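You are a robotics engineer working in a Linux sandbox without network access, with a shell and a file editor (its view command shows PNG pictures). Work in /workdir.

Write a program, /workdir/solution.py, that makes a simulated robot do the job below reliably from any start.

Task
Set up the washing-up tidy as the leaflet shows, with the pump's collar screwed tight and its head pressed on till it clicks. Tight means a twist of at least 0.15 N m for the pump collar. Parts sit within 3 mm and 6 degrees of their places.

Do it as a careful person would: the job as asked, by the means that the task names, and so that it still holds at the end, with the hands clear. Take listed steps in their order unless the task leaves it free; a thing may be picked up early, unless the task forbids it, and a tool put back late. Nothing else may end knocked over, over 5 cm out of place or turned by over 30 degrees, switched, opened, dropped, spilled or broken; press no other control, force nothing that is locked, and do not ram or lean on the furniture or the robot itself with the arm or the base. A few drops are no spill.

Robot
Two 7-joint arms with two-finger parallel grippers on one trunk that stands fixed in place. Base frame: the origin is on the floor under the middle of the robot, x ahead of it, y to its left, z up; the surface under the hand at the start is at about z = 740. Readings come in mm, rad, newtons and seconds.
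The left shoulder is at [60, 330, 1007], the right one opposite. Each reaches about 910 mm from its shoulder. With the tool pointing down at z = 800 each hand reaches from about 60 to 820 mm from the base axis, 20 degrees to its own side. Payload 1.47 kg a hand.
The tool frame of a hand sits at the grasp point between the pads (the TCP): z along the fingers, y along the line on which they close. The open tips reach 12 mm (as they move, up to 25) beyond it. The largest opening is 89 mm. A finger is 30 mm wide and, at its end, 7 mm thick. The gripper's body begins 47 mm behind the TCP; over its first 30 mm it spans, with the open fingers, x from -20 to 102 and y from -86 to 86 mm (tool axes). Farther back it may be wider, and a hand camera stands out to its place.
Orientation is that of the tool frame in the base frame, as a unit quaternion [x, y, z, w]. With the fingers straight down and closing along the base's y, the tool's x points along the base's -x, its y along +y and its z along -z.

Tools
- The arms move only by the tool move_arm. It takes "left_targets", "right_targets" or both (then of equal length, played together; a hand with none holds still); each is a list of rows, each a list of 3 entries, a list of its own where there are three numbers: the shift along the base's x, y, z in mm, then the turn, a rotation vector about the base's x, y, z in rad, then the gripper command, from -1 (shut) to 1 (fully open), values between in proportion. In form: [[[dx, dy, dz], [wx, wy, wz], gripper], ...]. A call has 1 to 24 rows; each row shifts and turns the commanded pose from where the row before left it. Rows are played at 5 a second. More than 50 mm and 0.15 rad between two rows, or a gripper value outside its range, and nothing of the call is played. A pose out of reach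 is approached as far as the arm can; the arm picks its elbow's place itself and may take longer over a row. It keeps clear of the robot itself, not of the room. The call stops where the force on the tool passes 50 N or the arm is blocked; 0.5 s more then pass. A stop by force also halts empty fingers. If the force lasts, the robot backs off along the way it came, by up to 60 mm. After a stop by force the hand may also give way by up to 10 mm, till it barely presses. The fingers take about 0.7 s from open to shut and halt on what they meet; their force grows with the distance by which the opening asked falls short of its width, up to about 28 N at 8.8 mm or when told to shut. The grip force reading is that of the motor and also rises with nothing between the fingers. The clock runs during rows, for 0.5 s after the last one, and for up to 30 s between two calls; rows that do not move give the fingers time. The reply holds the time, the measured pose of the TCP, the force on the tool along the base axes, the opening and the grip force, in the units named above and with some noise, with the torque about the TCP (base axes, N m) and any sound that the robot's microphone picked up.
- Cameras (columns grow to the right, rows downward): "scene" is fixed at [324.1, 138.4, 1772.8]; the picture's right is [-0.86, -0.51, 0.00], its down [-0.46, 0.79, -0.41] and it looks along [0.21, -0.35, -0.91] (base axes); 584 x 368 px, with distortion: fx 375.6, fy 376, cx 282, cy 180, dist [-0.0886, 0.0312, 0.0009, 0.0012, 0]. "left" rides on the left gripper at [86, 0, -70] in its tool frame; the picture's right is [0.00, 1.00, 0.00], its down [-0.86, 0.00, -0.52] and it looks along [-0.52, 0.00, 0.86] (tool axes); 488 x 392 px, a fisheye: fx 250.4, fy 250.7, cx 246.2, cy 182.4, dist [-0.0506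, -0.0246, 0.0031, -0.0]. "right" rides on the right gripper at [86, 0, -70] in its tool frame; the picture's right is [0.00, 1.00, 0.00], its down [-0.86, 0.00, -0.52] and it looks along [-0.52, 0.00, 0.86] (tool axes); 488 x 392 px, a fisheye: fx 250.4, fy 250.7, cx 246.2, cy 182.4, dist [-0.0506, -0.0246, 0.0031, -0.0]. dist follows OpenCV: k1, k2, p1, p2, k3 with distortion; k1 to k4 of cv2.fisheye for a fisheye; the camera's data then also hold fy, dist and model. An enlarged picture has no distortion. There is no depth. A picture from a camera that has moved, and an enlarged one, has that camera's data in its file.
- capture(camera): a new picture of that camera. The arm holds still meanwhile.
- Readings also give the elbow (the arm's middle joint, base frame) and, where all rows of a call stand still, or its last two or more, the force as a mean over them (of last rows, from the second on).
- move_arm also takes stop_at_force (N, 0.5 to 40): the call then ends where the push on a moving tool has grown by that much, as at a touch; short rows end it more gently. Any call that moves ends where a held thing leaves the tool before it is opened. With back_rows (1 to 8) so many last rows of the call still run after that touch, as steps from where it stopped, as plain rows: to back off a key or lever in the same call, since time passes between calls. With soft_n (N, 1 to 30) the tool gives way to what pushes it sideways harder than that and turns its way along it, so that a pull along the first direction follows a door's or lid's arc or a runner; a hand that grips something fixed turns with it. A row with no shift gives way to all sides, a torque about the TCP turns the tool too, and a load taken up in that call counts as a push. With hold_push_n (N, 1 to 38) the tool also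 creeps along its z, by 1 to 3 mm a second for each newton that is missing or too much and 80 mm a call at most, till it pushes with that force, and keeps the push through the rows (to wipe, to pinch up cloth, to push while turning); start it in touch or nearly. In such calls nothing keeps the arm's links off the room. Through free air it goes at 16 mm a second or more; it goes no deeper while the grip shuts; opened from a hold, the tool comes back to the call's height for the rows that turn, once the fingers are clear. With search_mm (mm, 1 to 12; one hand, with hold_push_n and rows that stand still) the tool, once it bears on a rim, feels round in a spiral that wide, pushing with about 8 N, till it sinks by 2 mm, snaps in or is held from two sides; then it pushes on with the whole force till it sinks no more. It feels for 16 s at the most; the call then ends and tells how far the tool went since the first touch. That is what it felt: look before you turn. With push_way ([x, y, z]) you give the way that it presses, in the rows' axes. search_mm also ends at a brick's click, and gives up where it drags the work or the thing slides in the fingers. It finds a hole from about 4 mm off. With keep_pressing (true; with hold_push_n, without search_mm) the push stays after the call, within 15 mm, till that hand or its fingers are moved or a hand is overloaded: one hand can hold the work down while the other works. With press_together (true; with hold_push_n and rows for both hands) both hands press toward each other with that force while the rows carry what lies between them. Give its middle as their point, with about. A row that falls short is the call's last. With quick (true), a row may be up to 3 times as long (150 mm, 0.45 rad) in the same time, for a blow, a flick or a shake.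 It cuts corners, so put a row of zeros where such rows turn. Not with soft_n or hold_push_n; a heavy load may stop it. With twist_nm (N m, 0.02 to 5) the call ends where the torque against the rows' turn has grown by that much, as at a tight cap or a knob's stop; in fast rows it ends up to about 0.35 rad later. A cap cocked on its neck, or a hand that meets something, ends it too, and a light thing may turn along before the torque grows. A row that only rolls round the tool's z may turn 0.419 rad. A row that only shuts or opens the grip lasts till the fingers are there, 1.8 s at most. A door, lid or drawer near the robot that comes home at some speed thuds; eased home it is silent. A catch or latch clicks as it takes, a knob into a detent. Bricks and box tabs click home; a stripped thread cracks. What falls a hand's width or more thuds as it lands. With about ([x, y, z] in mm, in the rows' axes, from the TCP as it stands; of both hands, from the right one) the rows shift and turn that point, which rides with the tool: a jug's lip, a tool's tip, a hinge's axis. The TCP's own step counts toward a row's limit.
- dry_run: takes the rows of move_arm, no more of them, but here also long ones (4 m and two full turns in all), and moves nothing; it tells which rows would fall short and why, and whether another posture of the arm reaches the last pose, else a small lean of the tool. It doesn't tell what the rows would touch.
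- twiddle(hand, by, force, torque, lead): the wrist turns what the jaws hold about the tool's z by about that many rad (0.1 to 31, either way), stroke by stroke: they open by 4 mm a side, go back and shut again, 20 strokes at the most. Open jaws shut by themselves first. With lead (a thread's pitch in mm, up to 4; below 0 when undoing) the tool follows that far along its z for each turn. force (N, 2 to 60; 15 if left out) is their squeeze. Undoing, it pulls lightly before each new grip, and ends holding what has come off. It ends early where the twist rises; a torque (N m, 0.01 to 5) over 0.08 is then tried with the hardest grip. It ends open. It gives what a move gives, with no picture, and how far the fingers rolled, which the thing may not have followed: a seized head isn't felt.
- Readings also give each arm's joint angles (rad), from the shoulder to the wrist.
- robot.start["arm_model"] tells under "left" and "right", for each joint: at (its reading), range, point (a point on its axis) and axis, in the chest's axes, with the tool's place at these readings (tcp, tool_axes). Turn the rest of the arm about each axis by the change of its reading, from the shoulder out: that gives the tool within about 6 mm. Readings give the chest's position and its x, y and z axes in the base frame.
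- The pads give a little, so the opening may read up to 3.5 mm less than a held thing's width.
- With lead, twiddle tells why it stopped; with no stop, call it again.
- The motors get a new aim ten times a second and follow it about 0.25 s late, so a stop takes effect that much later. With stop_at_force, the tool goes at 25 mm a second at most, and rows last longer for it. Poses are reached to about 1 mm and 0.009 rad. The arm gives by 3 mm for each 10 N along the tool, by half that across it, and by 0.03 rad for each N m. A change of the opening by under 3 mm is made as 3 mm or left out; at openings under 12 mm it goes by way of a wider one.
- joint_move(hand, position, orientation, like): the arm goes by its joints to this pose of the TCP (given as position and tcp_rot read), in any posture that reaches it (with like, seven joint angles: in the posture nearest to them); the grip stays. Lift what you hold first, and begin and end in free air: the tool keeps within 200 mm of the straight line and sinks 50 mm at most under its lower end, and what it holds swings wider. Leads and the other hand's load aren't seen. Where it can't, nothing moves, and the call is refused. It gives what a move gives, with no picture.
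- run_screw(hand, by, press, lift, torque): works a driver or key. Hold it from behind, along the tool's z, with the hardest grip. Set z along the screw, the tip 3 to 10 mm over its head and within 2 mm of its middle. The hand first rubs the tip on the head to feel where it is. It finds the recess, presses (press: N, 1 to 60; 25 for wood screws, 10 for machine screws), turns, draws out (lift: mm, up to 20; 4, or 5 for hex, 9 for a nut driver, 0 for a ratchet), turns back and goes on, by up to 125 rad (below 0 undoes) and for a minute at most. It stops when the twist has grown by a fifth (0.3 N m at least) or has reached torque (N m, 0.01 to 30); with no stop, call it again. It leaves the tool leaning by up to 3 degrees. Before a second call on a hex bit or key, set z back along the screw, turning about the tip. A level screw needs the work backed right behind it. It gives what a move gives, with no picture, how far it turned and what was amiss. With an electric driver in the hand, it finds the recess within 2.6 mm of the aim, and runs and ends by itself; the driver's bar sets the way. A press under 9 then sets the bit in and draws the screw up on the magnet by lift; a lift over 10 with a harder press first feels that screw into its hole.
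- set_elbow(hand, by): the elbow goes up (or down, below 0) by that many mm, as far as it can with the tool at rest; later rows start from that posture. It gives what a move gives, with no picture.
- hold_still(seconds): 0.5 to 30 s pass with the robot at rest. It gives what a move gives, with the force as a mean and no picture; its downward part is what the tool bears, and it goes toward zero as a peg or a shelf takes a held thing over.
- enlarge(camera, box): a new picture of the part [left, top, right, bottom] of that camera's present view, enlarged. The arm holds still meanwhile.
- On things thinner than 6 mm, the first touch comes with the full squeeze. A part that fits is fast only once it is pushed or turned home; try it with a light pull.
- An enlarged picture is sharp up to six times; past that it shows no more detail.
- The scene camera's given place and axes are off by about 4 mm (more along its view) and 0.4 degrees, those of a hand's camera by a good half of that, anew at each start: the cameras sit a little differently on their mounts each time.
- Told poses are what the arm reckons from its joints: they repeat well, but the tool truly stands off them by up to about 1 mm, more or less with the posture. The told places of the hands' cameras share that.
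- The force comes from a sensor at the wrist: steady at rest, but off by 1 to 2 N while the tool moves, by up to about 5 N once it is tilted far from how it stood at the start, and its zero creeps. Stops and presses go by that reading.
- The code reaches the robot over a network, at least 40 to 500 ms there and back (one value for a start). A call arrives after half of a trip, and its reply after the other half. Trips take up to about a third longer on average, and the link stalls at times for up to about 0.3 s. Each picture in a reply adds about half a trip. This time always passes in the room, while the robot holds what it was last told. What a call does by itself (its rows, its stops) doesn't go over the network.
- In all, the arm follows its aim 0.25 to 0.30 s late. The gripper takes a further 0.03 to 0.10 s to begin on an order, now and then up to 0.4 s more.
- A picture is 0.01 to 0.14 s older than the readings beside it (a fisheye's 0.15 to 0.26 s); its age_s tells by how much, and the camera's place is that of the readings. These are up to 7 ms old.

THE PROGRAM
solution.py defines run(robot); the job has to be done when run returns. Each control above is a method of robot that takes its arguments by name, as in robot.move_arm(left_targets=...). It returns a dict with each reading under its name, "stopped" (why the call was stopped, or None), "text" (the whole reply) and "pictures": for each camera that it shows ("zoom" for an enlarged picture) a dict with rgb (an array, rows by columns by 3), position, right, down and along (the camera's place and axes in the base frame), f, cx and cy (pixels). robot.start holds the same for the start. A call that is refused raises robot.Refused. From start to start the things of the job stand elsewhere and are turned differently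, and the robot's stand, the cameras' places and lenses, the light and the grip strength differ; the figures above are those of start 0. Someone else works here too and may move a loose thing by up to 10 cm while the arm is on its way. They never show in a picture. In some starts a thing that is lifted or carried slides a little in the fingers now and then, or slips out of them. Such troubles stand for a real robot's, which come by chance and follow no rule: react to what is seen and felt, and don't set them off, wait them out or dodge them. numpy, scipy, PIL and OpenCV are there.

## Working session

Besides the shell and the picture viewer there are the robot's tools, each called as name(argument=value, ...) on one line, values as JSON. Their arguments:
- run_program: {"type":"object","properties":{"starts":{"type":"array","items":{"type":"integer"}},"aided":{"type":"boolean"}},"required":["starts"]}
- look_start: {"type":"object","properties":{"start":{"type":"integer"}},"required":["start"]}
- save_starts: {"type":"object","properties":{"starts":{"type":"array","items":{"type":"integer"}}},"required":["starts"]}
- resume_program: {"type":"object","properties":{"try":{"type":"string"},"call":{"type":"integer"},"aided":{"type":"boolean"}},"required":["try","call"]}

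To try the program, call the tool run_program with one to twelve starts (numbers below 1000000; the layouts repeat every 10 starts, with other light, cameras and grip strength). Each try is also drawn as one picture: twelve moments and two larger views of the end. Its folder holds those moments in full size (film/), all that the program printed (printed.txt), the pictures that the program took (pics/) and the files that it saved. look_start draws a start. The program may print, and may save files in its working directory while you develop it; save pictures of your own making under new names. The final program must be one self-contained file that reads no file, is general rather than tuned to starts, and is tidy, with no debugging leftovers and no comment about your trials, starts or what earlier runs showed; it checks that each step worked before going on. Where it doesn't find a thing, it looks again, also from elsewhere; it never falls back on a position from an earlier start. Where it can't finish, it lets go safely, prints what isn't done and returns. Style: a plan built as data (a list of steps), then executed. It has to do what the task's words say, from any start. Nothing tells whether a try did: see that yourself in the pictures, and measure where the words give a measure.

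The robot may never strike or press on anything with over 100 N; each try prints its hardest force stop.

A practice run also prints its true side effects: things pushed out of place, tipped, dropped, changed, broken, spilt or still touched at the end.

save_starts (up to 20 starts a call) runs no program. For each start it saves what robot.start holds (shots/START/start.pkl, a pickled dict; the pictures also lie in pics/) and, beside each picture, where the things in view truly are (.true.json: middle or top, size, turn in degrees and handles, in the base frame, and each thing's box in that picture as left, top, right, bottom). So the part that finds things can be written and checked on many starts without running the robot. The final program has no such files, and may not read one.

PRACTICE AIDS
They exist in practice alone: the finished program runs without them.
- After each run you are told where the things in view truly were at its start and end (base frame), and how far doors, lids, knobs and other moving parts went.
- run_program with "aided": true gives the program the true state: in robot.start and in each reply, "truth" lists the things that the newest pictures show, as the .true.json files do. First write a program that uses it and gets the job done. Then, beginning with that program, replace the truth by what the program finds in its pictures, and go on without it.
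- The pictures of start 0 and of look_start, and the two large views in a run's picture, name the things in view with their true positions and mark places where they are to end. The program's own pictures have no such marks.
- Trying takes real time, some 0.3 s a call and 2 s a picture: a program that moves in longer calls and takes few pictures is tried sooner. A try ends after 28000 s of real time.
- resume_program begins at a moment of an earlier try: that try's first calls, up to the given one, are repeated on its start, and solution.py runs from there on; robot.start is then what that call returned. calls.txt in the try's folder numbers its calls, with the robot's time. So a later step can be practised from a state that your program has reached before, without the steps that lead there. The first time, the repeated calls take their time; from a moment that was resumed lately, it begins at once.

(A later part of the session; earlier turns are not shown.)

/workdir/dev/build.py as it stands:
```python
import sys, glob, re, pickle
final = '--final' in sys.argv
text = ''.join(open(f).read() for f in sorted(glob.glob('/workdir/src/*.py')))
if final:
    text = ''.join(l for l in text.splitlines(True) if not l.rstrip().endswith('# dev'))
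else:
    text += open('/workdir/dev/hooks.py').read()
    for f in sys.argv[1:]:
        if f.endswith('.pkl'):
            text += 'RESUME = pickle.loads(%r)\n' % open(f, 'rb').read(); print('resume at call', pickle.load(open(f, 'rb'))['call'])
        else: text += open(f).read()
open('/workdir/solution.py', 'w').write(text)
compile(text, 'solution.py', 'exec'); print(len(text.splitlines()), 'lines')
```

```bash
cd /workdir; cat src/d_vision.py src/e_search.py
```

```text
# ---------------------------------------------------------------- fitting shapes to pictures

class Pinhole:
    """A camera without distortion."""

    def __init__(self, pose, f, centre):
        self.pose, self.f, self.centre = pose, f, np.array(centre)

    @property
    def eye(self):
        return self.pose[:3, 3]

    def project(self, points):
        local = carry(inv(self.pose), points)
        depth = np.maximum(local[..., 2], 1.0)
        return local[..., :2] / depth[..., None] * self.f + self.centre, depth

    def scale(self, point):
        """Pixels to a mm at that point."""
        return self.f / float(self.project(point)[1])

    def hidden(self, points, things, slack=1.2):
        """Which points lie behind one of the (mesh, pose) pairs."""
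        spots, depths = self.project(points)
        spots = spots.astype(np.float32)
        covered = np.zeros(len(points), bool)
        for mesh, pose in things if len(points) else ():
            eye = carry(inv(pose), self.eye)
            faces = mesh.faces[((eye - mesh.points[mesh.faces[:, 0]]) * mesh.normals).sum(axis=1) > 0]
            pixels, depth = self.project(carry(pose, mesh.points))
            corners, depth = pixels[faces].astype(np.float32), depth[faces]
            low, high = corners.min(axis=1), corners.max(axis=1)
            near = ((high >= spots.min(axis=0)) & (low <= spots.max(axis=0))).all(axis=1) & (depth.min(axis=1) > 1)
            corners, depth, low, high = corners[near], depth[near], low[near], high[near]
            point, face = np.nonzero((spots[:, :1] >= low[:, 0]) & (spots[:, :1] <= high[:, 0])
                                     & (spots[:, 1:] >= low[:, 1]) & (spots[:, 1:] <= high[:, 1]))
            a = corners[face] - spots[point, None]
            b, c = np.roll(a, -1, axis=1), np.roll(a, -2, axis=1)
            shares = c[..., 0] * b[..., 1] - c[..., 1] * b[..., 0]
            within = (shares >= 0).all(axis=1) & (shares.sum(axis=1) > 1e-3)
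            shares, point, face = shares[within], point[within], face[within]
            covered[point[shares.sum(axis=1) / (shares / depth[face]).sum(axis=1) < depths[point] - slack]] = True
        return covered

    def edge_points(self, mesh, pose, count):
        """Points on the edges that a mesh shows, in the mesh's frame, the edges' directions and the points' spacing."""
        eye = carry(inv(pose), self.eye)
        facing = (unit(eye - mesh.points[mesh.faces[:, 0]]) * mesh.normals).sum(axis=1)[mesh.beside]
        rim = facing[:, 0] * facing[:, 1] < 0
        ends = mesh.points[mesh.edges[rim | (mesh.creased & (facing.min(axis=1) > 0))]]
        ways = ends[:, 1] - ends[:, 0]
        lengths = length(np.cross(ways, unit(ends[:, 0] - eye)))
        run = np.cumsum(lengths)
        along = (np.arange(count) + 0.5) / count * run[-1]
        edge = np.searchsorted(run, along)
        points = ends[edge, 1] - ways[edge] * ((run[edge] - along) / lengths[edge])[:, None]
        keep = ~self.hidden(carry(pose, points), [(mesh, pose)])
        return points[keep], unit(ways[edge])[keep], run[-1] / count

    def across(self, points, ways):
        """The pixels of edge points and the directions across the edges there."""
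        pixels = self.project(points)[0]
        along = unit(self.project(points + 0.1 * ways)[0] - pixels)
        return pixels, np.stack([-along[:, 1], along[:, 0]], axis=1)


class View(Pinhole):
    """An enlarged picture, its camera and the edges in it."""

    def __init__(self, picture, arm, robot_balls):
        self.arm, self.told = arm, camera_pose(picture)
        super().__init__(self.told @ arm.mount, picture['f'], (picture['cx'], picture['cy']))
        local = carry(inv(self.pose), robot_balls[:, :3])
        self.balls = robot_balls[(local[:, 2] > 0) & (length(local) > robot_balls[:, 3] + 12)]
        self.rgb = cv2.GaussianBlur(picture['rgb'].astype(np.float32), (0, 0), 1.1)
        self.size = np.array(self.rgb.shape[1::-1])
        slopes = [cv2.Scharr(self.rgb, cv2.CV_32F, dx, 1 - dx) / 32 for dx in (1, 0)]
        grey = [slope.mean(axis=2, keepdims=True) for slope in slopes]
        self.slopes = [mean + 1.6 * (slope - mean) for slope, mean in zip(slopes, grey)]
        self.grain = max(0.25, float(np.quantile(length(self.slopes[0][::3, ::3]), 0.4)))

    def inside(self, pixels, margin=3):
        return ((pixels >= margin) & (pixels < self.size - margin)).all(axis=-1)

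    def outline(self, mesh, pose, count, others=()):
        """The edge points of a mesh that nothing covers, their directions, their share of all and the length they span."""
        points, ways, spacing = self.edge_points(mesh, pose, count)
        placed = carry(pose, points)
        keep = self.inside(self.project(placed)[0])
        keep[keep] = ~screened(self.eye, placed[keep], self.balls)
        keep[keep] = ~self.hidden(placed[keep], others)
        return points[keep], ways[keep], keep.sum() / max(len(keep), 1), keep.sum() * spacing

    @cached_property
    def edge_map(self):
        """Which pixels lie on an edge, and the direction across the edge there."""
        sx, sy = self.slopes
        xx, xy, yy = (sx * sx).sum(axis=2), (sx * sy).sum(axis=2), (sy * sy).sum(axis=2)
        soft = np.hypot(*(length(cv2.GaussianBlur(slope, (0, 0), 2.5)) for slope in self.slopes))
        across, rise = np.arctan2(2 * xy, xx - yy) / 2, 20 * np.maximum(np.sqrt(xx + yy) - soft, 0) / self.grain
        return cv2.Canny(*(np.int16(rise * wave(across)) for wave in (np.cos, np.sin)), 40, 70, L2gradient=True) > 0, across

    def edges_near(self, pixels, normals, reach, most=4):
        """The clearest edges within `reach` pixels along each normal: their offsets and how clear they are (0 to 1)."""
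        step = max(0.7, reach / 30)
        offsets = np.arange(-np.ceil(reach / step) - 1, np.ceil(reach / step) + 2) * step
        tangents = np.stack([normals[:, 1], -normals[:, 0]], axis=1)
        line = pixels[:, None] + offsets[:, None] * normals[:, None]
        sx, sy = (sum(cv2.remap(slope, (line + side * tangents[:, None]).astype(np.float32), None, cv2.INTER_LINEAR)
                      for side in (-2, 0, 2)) / 3 for slope in self.slopes)
        nx, ny = normals[:, 0, None, None], normals[:, 1, None, None]
        rise, skew = ((sx * nx + sy * ny) ** 2).sum(axis=2), ((sy * nx - sx * ny) ** 2).sum(axis=2)
        rise, clean = np.sqrt(rise), np.maximum(rise - 4 * skew, 0)
        before, here, after = rise[:, :-2], rise[:, 1:-1], rise[:, 2:]
        power = np.where((here > before) & (here >= after), clean[:, 1:-1], 0)
        found = offsets[1:-1] + step * np.clip(0.5 * (before - after) / np.minimum(before - 2 * here + after, -1e-6), -1, 1)
        best = np.argsort(-power, axis=1)[:, :most]
        power = np.take_along_axis(power, best, axis=1)
        return np.take_along_axis(found, best, axis=1), power / (power + (2.5 * self.grain) ** 2)


def screened(eye, points, balls):
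    """Which points have one of the balls between themselves and the eye."""
    centres = balls[:, :3] - eye
    along = unit(points - eye) @ centres.T
    return ((length(centres) ** 2 - along ** 2 < (balls[:, 3] + 1.5) ** 2)
            & (along > 0) & (along < length(points - eye)[:, None] + 2)).any(axis=1)


def camera_pose(picture):
    axes = np.column_stack([picture['right'], picture['down'], picture['along']])
    return pose_of(picture['position'], Rotation.from_matrix(axes).as_matrix())


class Match:
    """The edge points of one thing in one view, each with the picture's edges that it may belong to."""

    def __init__(self, view, mesh, pose, reach, others, count):
        self.view = view
        self.points, ways, self.share, self.span = view.outline(mesh, pose, count, others)
        self.scale = view.scale(carry(pose, mesh.middle))
        if len(self.points):
            self.pixels, self.normals = view.across(carry(pose, self.points), ways @ pose[:3, :3].T)
            self.offsets, self.clearness = view.edges_near(self.pixels, self.normals, max(reach * self.scale, 4))

    def misses(self, pose, blur):
        """For each point: how far it lies from its likely edge (mm), its weight, and the pull of that edge in space."""
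        placed = carry(pose, self.points)
        pixels, depth = self.view.project(placed)
        gaps = (self.offsets - ((pixels - self.pixels) * self.normals).sum(axis=1)[:, None]) / self.scale
        likely = self.clearness * np.exp(-0.5 * (gaps / max(blur, 0.8 / self.scale)) ** 2)
        total = (likely ** 2).sum(axis=1) + 1e-12
        slant = ((pixels - self.view.centre) * self.normals).sum(axis=1) / self.view.f
        pull = np.column_stack([self.normals, -slant]) * (self.view.f / depth / self.scale)[:, None]
        return (likely ** 2 * gaps).sum(axis=1) / total, likely.max(axis=1), pull @ self.view.pose[:3, :3].T, placed


@dataclass
class Guess:
    """A thing's pose and how far it may be off: along x, y, z and about them."""
    thing: Thing
    pose: np.ndarray
    slack: np.ndarray
    rivals: list = ()           # other poses from which it may be found
    scores: np.ndarray = None   # for each view, the share of its visible edges that the picture bears out
    shares: np.ndarray = None   # for each view, the share of its edges that should be visible
    spans: np.ndarray = None    # for each view, the length of those edges

    @property
    def body(self):
        return self.thing.mesh, self.pose

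    @property
    def middle(self):
        return carry(self.pose, self.thing.mesh.middle)

    @property
    def score(self):
        return float(self.scores @ self.shares / (self.shares.sum() + 0.03))

    @property
    def gain(self):
        """The length of edge that it explains beyond chance."""
        return float((self.scores - 0.22) @ self.spans)


LOOSE = np.array([6, 6, 6, 0.15, 0.15, 0.15])
LEVEL = np.array([6, 6, 3, 0.003, 0.003, 0.1])
GROUNDED = np.array([6, 6, 0.4, 0.003, 0.003, 0.1])
CAMERA_SLACK = np.full(3, 0.6)
MOUNT_SLACK = np.array([3, 3, 3, 0.006, 0.006, 0.006])
WIDE, FINE = (5, 3.5, 2.4), (1.6, 1.0, 0.6, 0.4)
KEPT, SURE = 0.33, 0.42     # the scores from which a thing counts as still in its place, and as found anew
PLAIN, CLEAR = 0.58, 0.8    # those from which no other place is tried for it, and no other fit


def fit(guesses, views, others, blurs, calibrate=False, count=260):
    """Moves the guesses till their edges lie on those of the pictures, and scores them.

    Each camera may be a little off as well; `calibrate` also finds how the cameras sit on their mounts.
    """
    arms = list(dict.fromkeys(view.arm for view in views)) if calibrate else []
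    starts, offsets = [guess.pose for guess in guesses], np.zeros((len(views), 3))
    slack = np.hstack([guess.slack for guess in guesses] + [CAMERA_SLACK] * len(views) + [MOUNT_SLACK] * len(arms))
    first_view, first_mount = 6 * len(guesses), 6 * len(guesses) + 3 * len(views)
    for view in views:
        view.pose = view.told @ view.arm.mount
    for blur in blurs:
        matches = [[Match(view, *guess.body, 3 * blur, others + [g.body for g in guesses if g is not guess], count)
                    for view in views] for guess in guesses]
        for _ in range(3):
            gone = np.hstack([twist_between(start, guess.pose, guess.thing.mesh.middle) for start, guess in zip(starts, guesses)]
                             + [offsets.ravel()] + [twist_between(np.eye(4), arm.mount, np.zeros(3)) for arm in arms])
            stiffness, force = np.diag(slack ** -2.0), -gone / slack ** 2
            for i, guess in enumerate(guesses):
                guess.scores = np.zeros(len(views))
                guess.shares, guess.spans = np.transpose([(match.share, match.span) for match in matches[i]])
                for k, view in enumerate(views):
                    if len(matches[i][k].points) < 8:
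                        continue
                    gaps, weights, pulls, points = matches[i][k].misses(guess.pose, blur)
                    effects = np.zeros((len(gaps), len(slack)))
                    effects[:, 6 * i:6 * i + 6] = np.hstack([pulls, np.cross(points - guess.middle, pulls)])
                    effects[:, first_view + 3 * k:first_view + 3 * k + 3] = -pulls
                    if calibrate:
                        at, axes = first_mount + 6 * arms.index(view.arm), view.pose[:3, :3]
                        effects[:, at:at + 6] = -np.hstack([pulls @ axes, np.cross(points - view.eye, pulls) @ axes])
                    weighted = effects.T * weights / (2 * blur) ** 2
                    stiffness, force = stiffness + weighted @ effects, force + weighted @ gaps
                    guess.scores[k] = weights.mean()
            step = 1.2 * np.linalg.solve(stiffness, force)
            for guess, twist in zip(guesses, step[:first_view].reshape(-1, 6)):
                guess.pose = twisted(guess.pose, twist, guess.middle)
            for arm, twist in zip(arms, step[first_mount:].reshape(-1, 6)):
                arm.mount = arm.mount @ pose_of(twist[:3], rot(twist[3:]))
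            offsets += step[first_view:first_mount].reshape(-1, 3)
            for view, offset in zip(views, offsets):
                view.pose = shifted(view.told @ view.arm.mount, offset)
    return guesses


def refit(guess, views, others):
    """The best of several fits: from the guess, from its rivals, and from all round the best of these."""
    def better(best, pose, blurs):
        if best.score > CLEAR:
            return best
        other, = fit([Guess(guess.thing, pose, guess.slack)], views, others, blurs, count=180)
        return other if other.score > best.score + 0.02 else best

    found, = fit([Guess(guess.thing, guess.pose, guess.slack)], views, others, FINE, count=180)
    for pose in [guess.pose, *guess.rivals]:
        found = better(found, pose, WIDE + FINE)
    for pose in [shifted(found.pose, by * axis) for axis, slack in zip((X, Y, Z), guess.slack) for by in (-2.5, 2.5) if slack > 1]:
        found = better(found, pose, FINE[1:])
    return found


# ---------------------------------------------------------------- searching pictures for a thing

BENCH = np.array([[250, -680], [1050, 680]])    # the corners of the area in which things are sought
BINS = 8                                        # edge directions that are told apart
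UNBOUNDED = 5000                                # a depth beyond everything
ASPECTS = spread_ways(128)
CHANCE = np.random.default_rng(1)


def tones_of(rgb):
    """Colours as warmth, greenness and lightness, each on a log scale."""
    red, green, blue = np.moveaxis(np.log(rgb), -1, 0)
    return np.stack([red - blue, green - (red + blue) / 2, green], axis=-1)


@lru_cache(None)
def sketches(mesh):
    """For each aspect of a mesh: 40 edge points, the directions of those edges, and 12 points on its faces."""
    skin, normals = mesh.scatter(150)
    drawn = []
    for aspect in ASPECTS:
        axes = rot(turn_onto(Z, -aspect))
        camera = Pinhole(pose_of(mesh.middle + (400 + mesh.radius) * aspect, axes), 500, (0, 0))
        points, ways, _ = camera.edge_points(mesh, np.eye(4), 160)
        facing = np.where(camera.hidden(skin, [(mesh, np.eye(4))]), -1, normals @ aspect)
        faces = skin[facing >= min(0.35, facing.max())]
        points, ways, faces = (each[np.linspace(0, len(each) - 1, count).astype(int)]
                               for each, count in ((points, 40), (ways, 40), (faces, 12)))
        drawn.append(np.vstack([points, points + ways, faces]))
    return np.array(drawn, np.float32)


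class Relief:
    """The height of whatever is known to stand on the bench: of what can bear a thing, and of what is only in the way."""
    CELL = 3.0

    def __init__(self, things):
        self.heights, self.roofs = np.full((2, *(np.ptp(BENCH, axis=0) / self.CELL).astype(int)), TABLE, np.float32)
        for thing in things:
            points = carry(thing.pose, thing.skin)
            np.maximum.at(self.heights if thing.bears else self.roofs, self.cells(points), np.float32(points[:, 2]))
        self.heights, self.roofs = (cv2.erode(cv2.dilate(each, np.ones((3, 3))), np.ones((5, 5))) for each in (self.heights, self.roofs))

    def cells(self, points):
        cells = np.clip(((points[..., :2] - BENCH[0]) / self.CELL).astype(int), 0, np.array(self.heights.shape) - 1)
        return cells[..., 0], cells[..., 1]

    def admits(self, thing, poses):
        """Which poses leave the thing in front of what is only in the way."""
        points = carry(poses, thing.balls[::6, :3])
        return (points[..., 2] > self.roofs[self.cells(points)] - 8).all(axis=-1)

    def settle(self, thing, poses):
        """The poses raised or lowered till the thing touches what is under it."""
        points = carry(poses, thing.feet)
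        return shifted(poses, np.outer((self.heights[self.cells(points)] - points[..., 2]).max(axis=1), Z))


class Evidence:
    """What one view tells of a thing: where edges run, where its colour shows, and how far the sight is free."""

    def __init__(self, view, thing, others):
        self.view, self.thing, self.maps = view, thing, {}
        self.scale = float(view.f * max(-view.pose[2, 2], 0.4) / (view.eye[2] - TABLE - 20))
        self.free, self.distances = self.free_depths(others), self.edge_distances(others)
        off = (tones_of((view.rgb + 3) / view.arm.white) - tones_of(thing.colour)) / (0.18, 0.06, 0.5)
        self.tint = cv2.dilate(np.float32(1 / (1 + ((off ** 2).sum(axis=2) / 3) ** 2)), self.disc(1))

    def disc(self, radius):
        return cv2.getStructuringElement(cv2.MORPH_ELLIPSE, (2 * round(radius * self.scale) + 1,) * 2)

    def nearest_depths(self, clouds, radius):
        """For each pixel, the depth of the nearest of these points, each taken as a disc of that radius."""
        depths = np.full(self.view.size[::-1], UNBOUNDED, np.float32)
        for pixels, depth in map(self.view.project, clouds):
            shown = self.view.inside(pixels, 0) & (depth > 1)
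            np.minimum.at(depths, tuple(pixels[shown].astype(int).T[::-1]), depth[shown])
        return cv2.erode(depths, self.disc(radius))

    def free_depths(self, others):
        """How far each pixel sees past the robot and the other things."""
        free = self.nearest_depths([carry(other.pose, other.skin) for other in others], 2.5) + 15
        for (column, row), depth, radius in zip(*self.view.project(self.view.balls[:, :3]), self.view.balls[:, 3]):
            if depth > radius + 5:
                cv2.circle(free, (int(column), int(row)), int((radius + 1) * self.view.f / depth), 0, -1)
        return np.pad(free[3:-3, 3:-3], 3)

    def edge_distances(self, others):
        """For each direction, how far each pixel is from an edge that runs about that way and isn't another thing's."""
        outlines = [carry(other.pose, self.view.edge_points(other.mesh, other.pose, int(8 * other.mesh.radius))[0]) for other in others]
        edges, across = self.view.edge_map
        edges = edges & (self.nearest_depths(outlines, 3) == UNBOUNDED)
        return np.array([cv2.distanceTransform(np.uint8(~edges | (np.abs(np.cos(across - way)) > 0.36)), cv2.DIST_L2, 3)
                         for way in np.arange(BINS) * np.pi / BINS])

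    def spots(self, pixels):
        """Flat indices into the picture."""
        column, row = (np.clip(pixels[..., i], 0, self.view.size[i] - 1).astype(np.int32) for i in (0, 1))
        return row * self.view.size[0] + column

    def appeal(self, points):
        """How much the picture looks like the thing round each point, and whether it shows the point."""
        reach = self.thing.mesh.radius * self.scale
        crossed = [cv2.blur(np.float32(edges < 2 * self.scale), (int(2 * reach) | 1,) * 2) for edges in self.distances]
        busy = np.max([np.minimum(crossed[i], crossed[i - BINS // 2]) for i in range(BINS // 2)], axis=0)
        tinted = cv2.blur(self.tint, (int(0.6 * reach) | 1,) * 2)
        pixels, depth = self.view.project(points)
        spots = self.spots(pixels)
        shown = self.free.take(spots) > depth
        return shown * (np.minimum(busy * self.thing.mesh.radius, 2) * tinted).take(spots), shown

    def tally(self, poses, blur):
        """For each pose, sums over its sketch: edge points met, edge points shown, face points in its colour, face points shown."""
        view, mesh = self.view, self.thing.mesh
        local = (inv(view.pose) @ poses).astype(np.float32)
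        middles = carry(local, mesh.middle[None])[:, 0]
        live = view.inside(middles[:, :2] / np.maximum(middles[:, 2:], 1) * view.f + view.centre, -mesh.radius * self.scale / 2)
        aspect = (np.einsum('ni,nij->nj', -middles[live], local[live, :3, :3]) @ ASPECTS.T).argmax(axis=1)
        points = carry(local[live], sketches(mesh)[aspect])
        pixels = points[..., :2] / np.maximum(points[..., 2:], 1) * np.float32(view.f) + view.centre.astype(np.float32)
        spots = self.spots(pixels)
        shown = self.free.take(spots) > points[..., 2]
        bins = np.rint(heading(pixels[:, 40:80] - pixels[:, :40]) * (BINS / np.pi)).astype(np.int32) % BINS
        met = self.nearness(blur).take(bins * self.free.size + spots[:, :40]) / 100
        sums = np.zeros((4, len(poses)))
        sums[:, live] = [part.mean(axis=1) for part in (met * shown[:, :40], shown[:, :40],
                                                        self.tint.take(spots[:, 80:]) * shown[:, 80:], shown[:, 80:])]
        return sums * min(self.scale, 1)

    def nearness(self, blur):
        """For each direction and pixel: how near an edge is, less what mere clutter would give, in hundredths."""
        if blur not in self.maps:
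            near = 100 * np.exp(-0.5 * np.minimum(self.distances / float(max(blur * self.scale, 1.2)), 5) ** 2)
            self.maps[blur] = np.int8([each - 0.6 * cv2.blur(each, (int(14 * blur * self.scale) | 1,) * 2) for each in near])
        return self.maps[blur]


class Search:
    """Seeks a thing that lies still among other things, in some views."""

    def __init__(self, thing, views, others):
        self.thing, self.views, self.bodies = thing, views, [(other.mesh, other.pose) for other in others]
        self.evidence = [Evidence(view, thing, others) for view in views]
        self.relief = Relief(other for other in others if other not in thing.stack)

    def rate(self, poses, blur):
        """How well the pictures bear out each pose by its edges, and by its colour."""
        met, edges, tinted, faces = sum(each.tally(poses, blur) for each in self.evidence)
        return met / (edges + 0.35), tinted / (faces + 0.02)

    def merits(self, poses, blur):
        edges, colour = self.rate(poses, blur)
        return edges * (0.15 + colour) * self.relief.admits(self.thing, poses)

    def scatter(self, rest, area, count):
        """Poses like `rest`, some of them leaning, strewn over those spots of an area that look promising."""
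        spots = np.column_stack([CHANCE.uniform(*area, (6 * count, 2)), np.zeros(6 * count)])
        spots[:, 2] = self.relief.heights[self.relief.cells(spots)]
        appeal, shown = np.sum([each.appeal(spots + carry(rest, self.thing.mesh.middle)) for each in self.evidence], axis=0)
        odds = (appeal / (shown + 0.5)) ** 2 + 1e-9
        leaning = CHANCE.random((count, 1)) < (0.3 if self.thing.pinches else 0)
        axes = rot(CHANCE.normal(size=(count, 3)) * (0.4, 0.4, 0) * leaning) @ rot(np.outer(CHANCE.uniform(*self.thing.headings, count), Z))
        return pose_of(CHANCE.choice(spots, count, p=odds / odds.sum()), axes) @ rest

    def climb(self, poses, litter=14):
        """Improves the best of many poses by trial; gives (merit, pose) pairs."""
        thing, middle, radius = self.thing, self.thing.mesh.middle, self.thing.mesh.radius
        blur, broods = max(4.5, 0.09 * radius), poses[:, None]
        for keep in np.geomspace(len(poses) / 40, 20, 6).astype(int):
            broods = self.relief.settle(thing, broods.reshape(-1, 4, 4)).reshape(broods.shape)
            merits = self.merits(broods.reshape(-1, 4, 4), blur).reshape(broods.shape[:2])
            best = np.argsort(-merits.max(axis=1))[:keep]
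            parents, merits = broods[best, merits.argmax(axis=1)[best]], merits.max(axis=1)[best]
            blur = max(0.75 * blur, 1.5)
            steps = CHANCE.normal(size=(keep, litter, 6)) * blur * CHANCE.uniform(0.2, 1.3, (keep, litter, 1))
            steps[:, 0] = 0
            turns = rot(steps[..., 3:].reshape(-1, 3) * (1 if thing.pinches else Z) / radius).reshape(keep, litter, 3, 3)
            broods = pose_of(carry(parents, middle[None]) + steps[..., :3], turns @ parents[:, None, :3, :3]) @ pose_of(-middle)
        return list(zip(merits, parents))

    def candidates(self, area, homes=(), count=12000):
        """The likeliest poses in an area or among those of the homes, the best first."""
        found = [max(zip(1.6 * self.merits(poses, 2.0), poses), key=itemgetter(0)) for poses in homes]
        for rest in self.thing.rests:
            found += self.climb(self.scatter(rest, area, count))
        found.sort(key=itemgetter(0), reverse=True)
        distinct, alike = [], 0.04 * self.thing.mesh.radius + 1.2
        for merit, pose in found:
            if merit > max(0.5 * found[0][0], 0.05) and all(self.thing.apart(pose, other) > alike for other in distinct):
                distinct.append(pose)
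                MERITS[id(pose)] = merit  # dev
        return distinct

    def refine(self, pose):
        """Fits the thing from this pose; it is taken to lie level on what is under it unless the pictures speak against that."""
        thing = self.thing
        free, = fit([Guess(thing, pose, LOOSE if thing.pinches else 2 * LEVEL)], self.views, self.bodies, WIDE + FINE)
        ups = (np.array(thing.rests)[:, None] @ spins(thing.sides))[..., 2, :3].reshape(-1, 3) @ free.pose[:3, :3].T
        up = ups[np.argmax(ups[:, 2])]
        if angle_between(up, Z) > 16 * DEG:
            return free
        flat = twisted(free.pose, np.hstack([np.zeros(3), turn_onto(up, Z)]), free.middle)
        settled = self.relief.settle(thing, flat[None])[0]
        level = Guess(thing, settled, GROUNDED) if abs(settled[2, 3] - flat[2, 3]) < 4 else Guess(thing, flat, LEVEL)
        fit([level], self.views, self.bodies, WIDE[-1:] + FINE)
        return level if level.score > 0.88 * free.score else free

    def best(self, poses):
        """The best fit from any of these poses, an upright one being preferred; None if none is convincing."""
        guesses = [self.refine(pose) for pose in poses]
        for guess in guesses: note(self, guess)  # dev
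        sure = [guess for guess in guesses if guess.score > SURE and self.relief.admits(self.thing, guess.pose)
                and self.rate(guess.pose[None], 2.0)[1][0] > 0.3]
        best = max(sure, key=lambda guess: guess.gain * (1 + 0.15 * guess.pose[2, 2]), default=None)
        best = best and refit(best, self.views, self.bodies)
        if guesses: show(best or guesses[0], self.views, self.bodies, best is None)  # dev
        return best
```

```bash
cd /workdir; python3 dev/build.py; cat dev/t_cover.py dev/t_why.py dev/t_plan.py dev/t_seq.py; cat dev/base.py dev/load.py | head -60
```

```text
2131 lines
exec(open('/workdir/dev/sim.py').read())
ORDER=('cradle','dish','brush','flask','barrel','collar','head','rail')
def scene(k,seed):
    global RNG
    RNG=np.random.default_rng(seed); rig=layout(seed%10)
    for o in ORDER[:ORDER.index(k)]: getattr(rig.things,o).pose=getattr(rig.seats,o).pose
    t=getattr(rig.things,k); seat=getattr(rig.seats,k); TRUTH.clear(); TRUTH.update({x.name:x.pose for x in vars(rig.things).values()})
    s=RNG.random(); t.pose=drop_pose(rig,t,s*t.middle+(1-s)*seat.pose[:3,3],40)
    return rig,t,seat
def chain(rig,t,seat):
    out=[]
    for _ in range(5):
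        rooms={arm: rig.room(arm, t, parked=True) for arm in rig.arms}
        m=plan_move(rooms, seat, rig.things.board)
        if m.kind is None:
            d=plan_drag(rooms,t)
            if d.kind is None: out.append('NONE'); return False,out
            out.append('drag%s t%.0f'%(np.round((d.end-d.start)[:2,3]),angle_between((d.start@d.grip['tool'])[:3,2],-Z)/DEG)); t.pose=d.end; continue
        out.append('w%.0f/f%.1f c%.0f t%.0f>%.0f%s'%(m.grip['width'],m.grip['flaw'],m.cost,angle_between((m.start@m.grip['tool'])[:3,2],-Z)/DEG,angle_between((m.end@m.grip['tool'])[:3,2],-Z)/DEG,'' if m.kind=='seat' else ' up%.0f'%m.end[2,2]))
        if m.kind=='seat': return True,out
        t.pose=m.end
    return False,out
if 't_cover' in sys.argv[0]:
  for k in sys.argv[3:]:
    n=0; t0=time.time(); seeds=range(int(sys.argv[1]),int(sys.argv[2]))
    for seed in seeds:
        rig,t,seat=scene(k,seed); head='%s %d at %s up %s'%(k,seed,np.round(t.middle-rig.things.tray.pose[:3,3]).astype(int),np.round(t.pose[2,:3],1)+0)
        ok,out=chain(rig,t,seat); n+=ok
        if not ok or os.environ.get('V'): _print('  ','ok  ' if ok else 'FAIL',head,' | '.join(out),flush=True)
    _print(k,n,'of',len(seeds),'%.0fs'%(time.time()-t0),flush=True)
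exec(open('/workdir/dev/t_plan.py').read())
def why(rig,thing,*but):
    for arm in rig.arms:
        room=rig.room(arm,thing,*but,parked=True); rise=room.rise(thing,thing.pose)
        G=thing.grips; var=(thing.pose@spins(thing.sides))
        tools=(var[None]@G['tool'][:,None]).reshape(-1,4,4); g=np.repeat(G,thing.sides)
        ok=tools[:,2,2]<0.1
        ok&=np.array([ (carry(t,hand_balls(round(w))[:,:3])[:,2]-hand_balls(round(w))[:,3]).min()>TABLE+1 for t,w in zip(tools,g['width'])])
        tools,g=tools[ok],g[ok]
        j,v=arm.solve(tools); away=withdrawn(tools,g['stand_off']); above=shifted(tools,rise*Z)
        v1=arm.solve(away,j)[1]; v2=arm.solve(above,j)[1]
        cl=lambda T,f: np.array([room.clearance(moved_balls(t[None],hand_balls(f(w))))[0] for t,w in zip(T,g['width'])])
        c0=cl(tools,gap_for); c1=cl(away,gap_for); c2=cl(above,round); c3=room.clearance(arm.limb_balls(j))
        print(arm.hand,'rise',rise,'n',len(tools),'ik',v.sum(),'ik all',(v&v1&v2).sum(),'| hand at',(c0>.8).sum(),'away',((c0>.8)&(c1>.8)).sum(),'above',((c0>.8)&(c1>.8)&(c2>.8)).sum(),'| ik+hand',(v&(c0>.8)).sum(),(v&v1&v2&(c0>.8)).sum(),(v&v1&v2&(c0>.8)&(c1>.8)&(c2>.8)).sum(),'limbs',(v&v1&v2&(c0>.8)&(c1>.8)&(c2>.8)&(c3>.8)).sum())
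        score=np.where(v,np.minimum(c0,10),-99)
        for i in np.argsort(-score)[:4]: print('    w %.0f flaw %.1f tilt %.0f az %.0f cam %.0f ik %d%d%d gaps %.1f %.1f %.1f %.1f'%(g['width'][i],g['flaw'][i],angle_between(tools[i,:3,2],-Z)/DEG,heading(tools[i,:3,2])/DEG,heading(tools[i,:3,0])/DEG,v[i],v1[i],v2[i],c0[i],c1[i],c2[i],c3[i]),j[i])
def from_state(run,k): return restore(Counted(FakeRobot(0)),pickle.load(open(f'/workdir/runs/{run}/state{k}.pkl','rb')))
if 't_why' in sys.argv[0]:
    rig=from_state(sys.argv[1],int(sys.argv[2])); th=rig.things; t=getattr(th,sys.argv[3])
    print({k:np.round(x.middle).tolist() for k,x in vars(th).items() if x.pose is not None}, 'tilt', angle_between(t.pose[:3,2],Z)/DEG)
    why(rig,t); print('without rail'); why(rig,t,th.rail)
exec(open('/workdir/dev/load.py').read())
def from_fit(run, k):
    st=pickle.load(open(f'/workdir/runs/{run}/state1.pkl','rb')); rig=restore(Counted(FakeRobot(0)),st)
    d=pickle.load(open(f'/workdir/runs/{run}/fits/{k:03d}.pkl','rb'))
    for n,p in d['poses'].items(): getattr(rig.things,n).pose=p
    thing=next(t for t in vars(rig.things).values() if t.name==d['name'])
    arms={a.hand:a for a in rig.arms}
    for h,a in arms.items(): a.mount=d['mounts'][h]; a.white=d['whites'][h]
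    views=[View({**r['pic'],'rgb':cv2.imdecode(r['png'],1)},arms[r['hand']],r['balls'].astype(float)) for r in d['views']]
    return rig,thing,d['pose'],views
if __name__=='__main__' and 't_plan' in sys.argv[0]:
    for k in map(int,sys.argv[2:]):
        rig,thing,pose,views=from_fit(sys.argv[1],k); thing.pose=pose
        t0=time.time(); next_move(rig,next(s for s in vars(rig.seats).values() if s.part is thing)); print(k,len(thing.grips),time.time()-t0)
exec(open('/workdir/dev/t_why.py').read())
import json
P=pickle.load(open('/workdir/dev/poses.pkl','rb'))
def layout(n):
    rig=Rig(FakeRobot(n)); th=rig.things; rig.floor=TABLE
    T={}
    for f in glob.glob(f'/workdir/shots/{n}/pics/*.true.json'):
        d=json.load(open(f)); d=d if isinstance(d,list) else d.get('things',d)
        for t in d:
            if t['name'] in NAMES: T[NAMES[t['name']]]=t
    x,y=T['tray']['centre'][:2]; R=rot(-90*DEG*Z)
    th.tray.pose=pose_of((x,y,750),R); th.board.pose=pose_of((x+25,y,740),R)
    th.leaflet.pose=P[n]['poses']['leaflet'] if n in P else shifted(P[0]['poses']['leaflet'],(50,0,0))
    th.rail.pose=rig.seats.rail_holder.pose; th.barrel.pose=rig.seats.barrel_holder.pose
    for k in ('cradle','dish','brush','flask','collar','head'):
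        t=getattr(th,k)
        if n in P and T[k]['tilt']>2: t.pose=P[n]['poses'][k]
        else: t.pose=pose_of(T[k]['centre'],rot(T[k]['yaw']*DEG*Z))@pose_of(-t.mesh.middle)
    for a in rig.arms: a.joints=PARKED.copy(); a.tool=a.tools(PARKED[None])[0]
    return rig
if 't_seq' in sys.argv[0]:
  for n in map(int,sys.argv[1:]):
    rig=layout(n); print('== layout',n)
    for k in ('cradle','dish','brush','flask','barrel','collar','head','rail'):
        seat=getattr(rig.seats,k); t0=time.time()
        m=plan_move({arm: rig.room(arm, seat.part, parked=True) for arm in rig.arms}, seat, rig.things.board)
        if m.cost>3: print(' ',k,describe(m) if m.kind else None,'%.0fs'%(time.time()-t0))
        if m.cost>10:
            m=plan_move({arm: rig.room(arm, seat.part, rig.things.rail, parked=True) for arm in rig.arms}, seat, rig.things.board)
            print('      without rail',describe(m) if m.kind else None)
        seat.part.pose=seat.pose
import numpy as np, json, pickle
from scipy.spatial.transform import Rotation as Rot
from PIL import Image
DOWN = np.array([[-1.,0,0],[0,1,0],[0,0,-1]])
def Rz(a): return Rot.from_euler('z',a,degrees=True).as_matrix()
def Ry(a): return Rot.from_euler('y',a,degrees=True).as_matrix()
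def Rx(a): return Rot.from_euler('x',a,degrees=True).as_matrix()
class B:
    def __init__(s, robot):
        s.r=robot; s.last=robot.start; s.g={'left':1.,'right':1.}
    def pose(s,h):
        return np.array(s.last[h+'_position'],float), Rot.from_quat(s.last[h+'_tcp_rot']).as_matrix()
    def goto(s,h,p,R=None,g=None,step=45,**kw):
        p0,R0=s.pose(h)
        if R is None: R=R0
        if g is not None: s.g[h]=g
        d=np.array(p,float)-p0; w=Rot.from_matrix(R@R0.T).as_rotvec()
        n=int(max(1,np.ceil(np.linalg.norm(d)/step),np.ceil(np.linalg.norm(w)/0.14)))
        rows=[[list(d/n),list(w/n),s.g[h]]]*n
        while rows:
            s.last=s.r.move_arm(**{h+'_targets':rows[:24]},**kw); rows=rows[24:]
            if s.last['stopped']: print('STOP',s.last['stopped']); break
        p1,R1=s.pose(h)
        print('goto',h,np.round(p,1),'err',np.round(p1-p,1),np.round(np.degrees(Rot.from_matrix(R1@R.T).magnitude()),1),s.last[h+'_joint angles'],list(s.last.get('pictures',{})))
        return s.last
    def look(s,h,target,dist,R):
        cam=np.array([86,0,-70.]); al=np.array([-.5158,0,.8567])
        return s.goto(h,np.array(target)-R@(cam+al*dist),R)
def proj_fish(c,P):
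    d=np.array(P,float)-np.array(c['position']); x,y,z=d@np.array(c['right']),d@np.array(c['down']),d@np.array(c['along'])
    r=np.hypot(x,y); th=np.arctan2(r,z); k=c['dist']; td=th*(1+k[0]*th**2+k[1]*th**4+k[2]*th**6+k[3]*th**8)
    return np.array([c['f']*td*x/r+c['cx'],c['fy']*td*y/r+c['cy']])
def zoom(b,h,P,half):
    p,R=b.pose(h); c=dict(b.r.start['pictures'][h])
    c['position']=p+R@np.array([86,0,-70.]); c['right']=R@np.array([0,1.,0]); c['down']=R@np.array([-.8567,0,-.5158]); c['along']=R@np.array([-.5158,0,.8567])
    u=proj_fish(c,P); d=np.linalg.norm(np.array(P)-c['position']); s=250*half/d
    r=b.r.enlarge(camera=h,box=[int(u[0]-s),int(u[1]-s),int(u[0]+s),int(u[1]+s)])
    print(r['text'],r['pictures']['zoom']['f'],r['pictures']['zoom']['rgb'].shape)
    return r
import sys, glob, os
text = ''.join(open(f).read() for f in sorted(glob.glob('/workdir/src/*.py'))) + open('/workdir/dev/hooks.py').read()
open('/tmp/_sol%d.py' % os.getpid() + '','w').write(text)
exec(compile(text, '/tmp/_sol%d.py' % os.getpid() + '', 'exec'))
class FakeRobot:
    Refused = RuntimeError
    def __init__(s, n): s.start = pickle.load(open(f'/workdir/shots/{n}/start.pkl', 'rb'))
```

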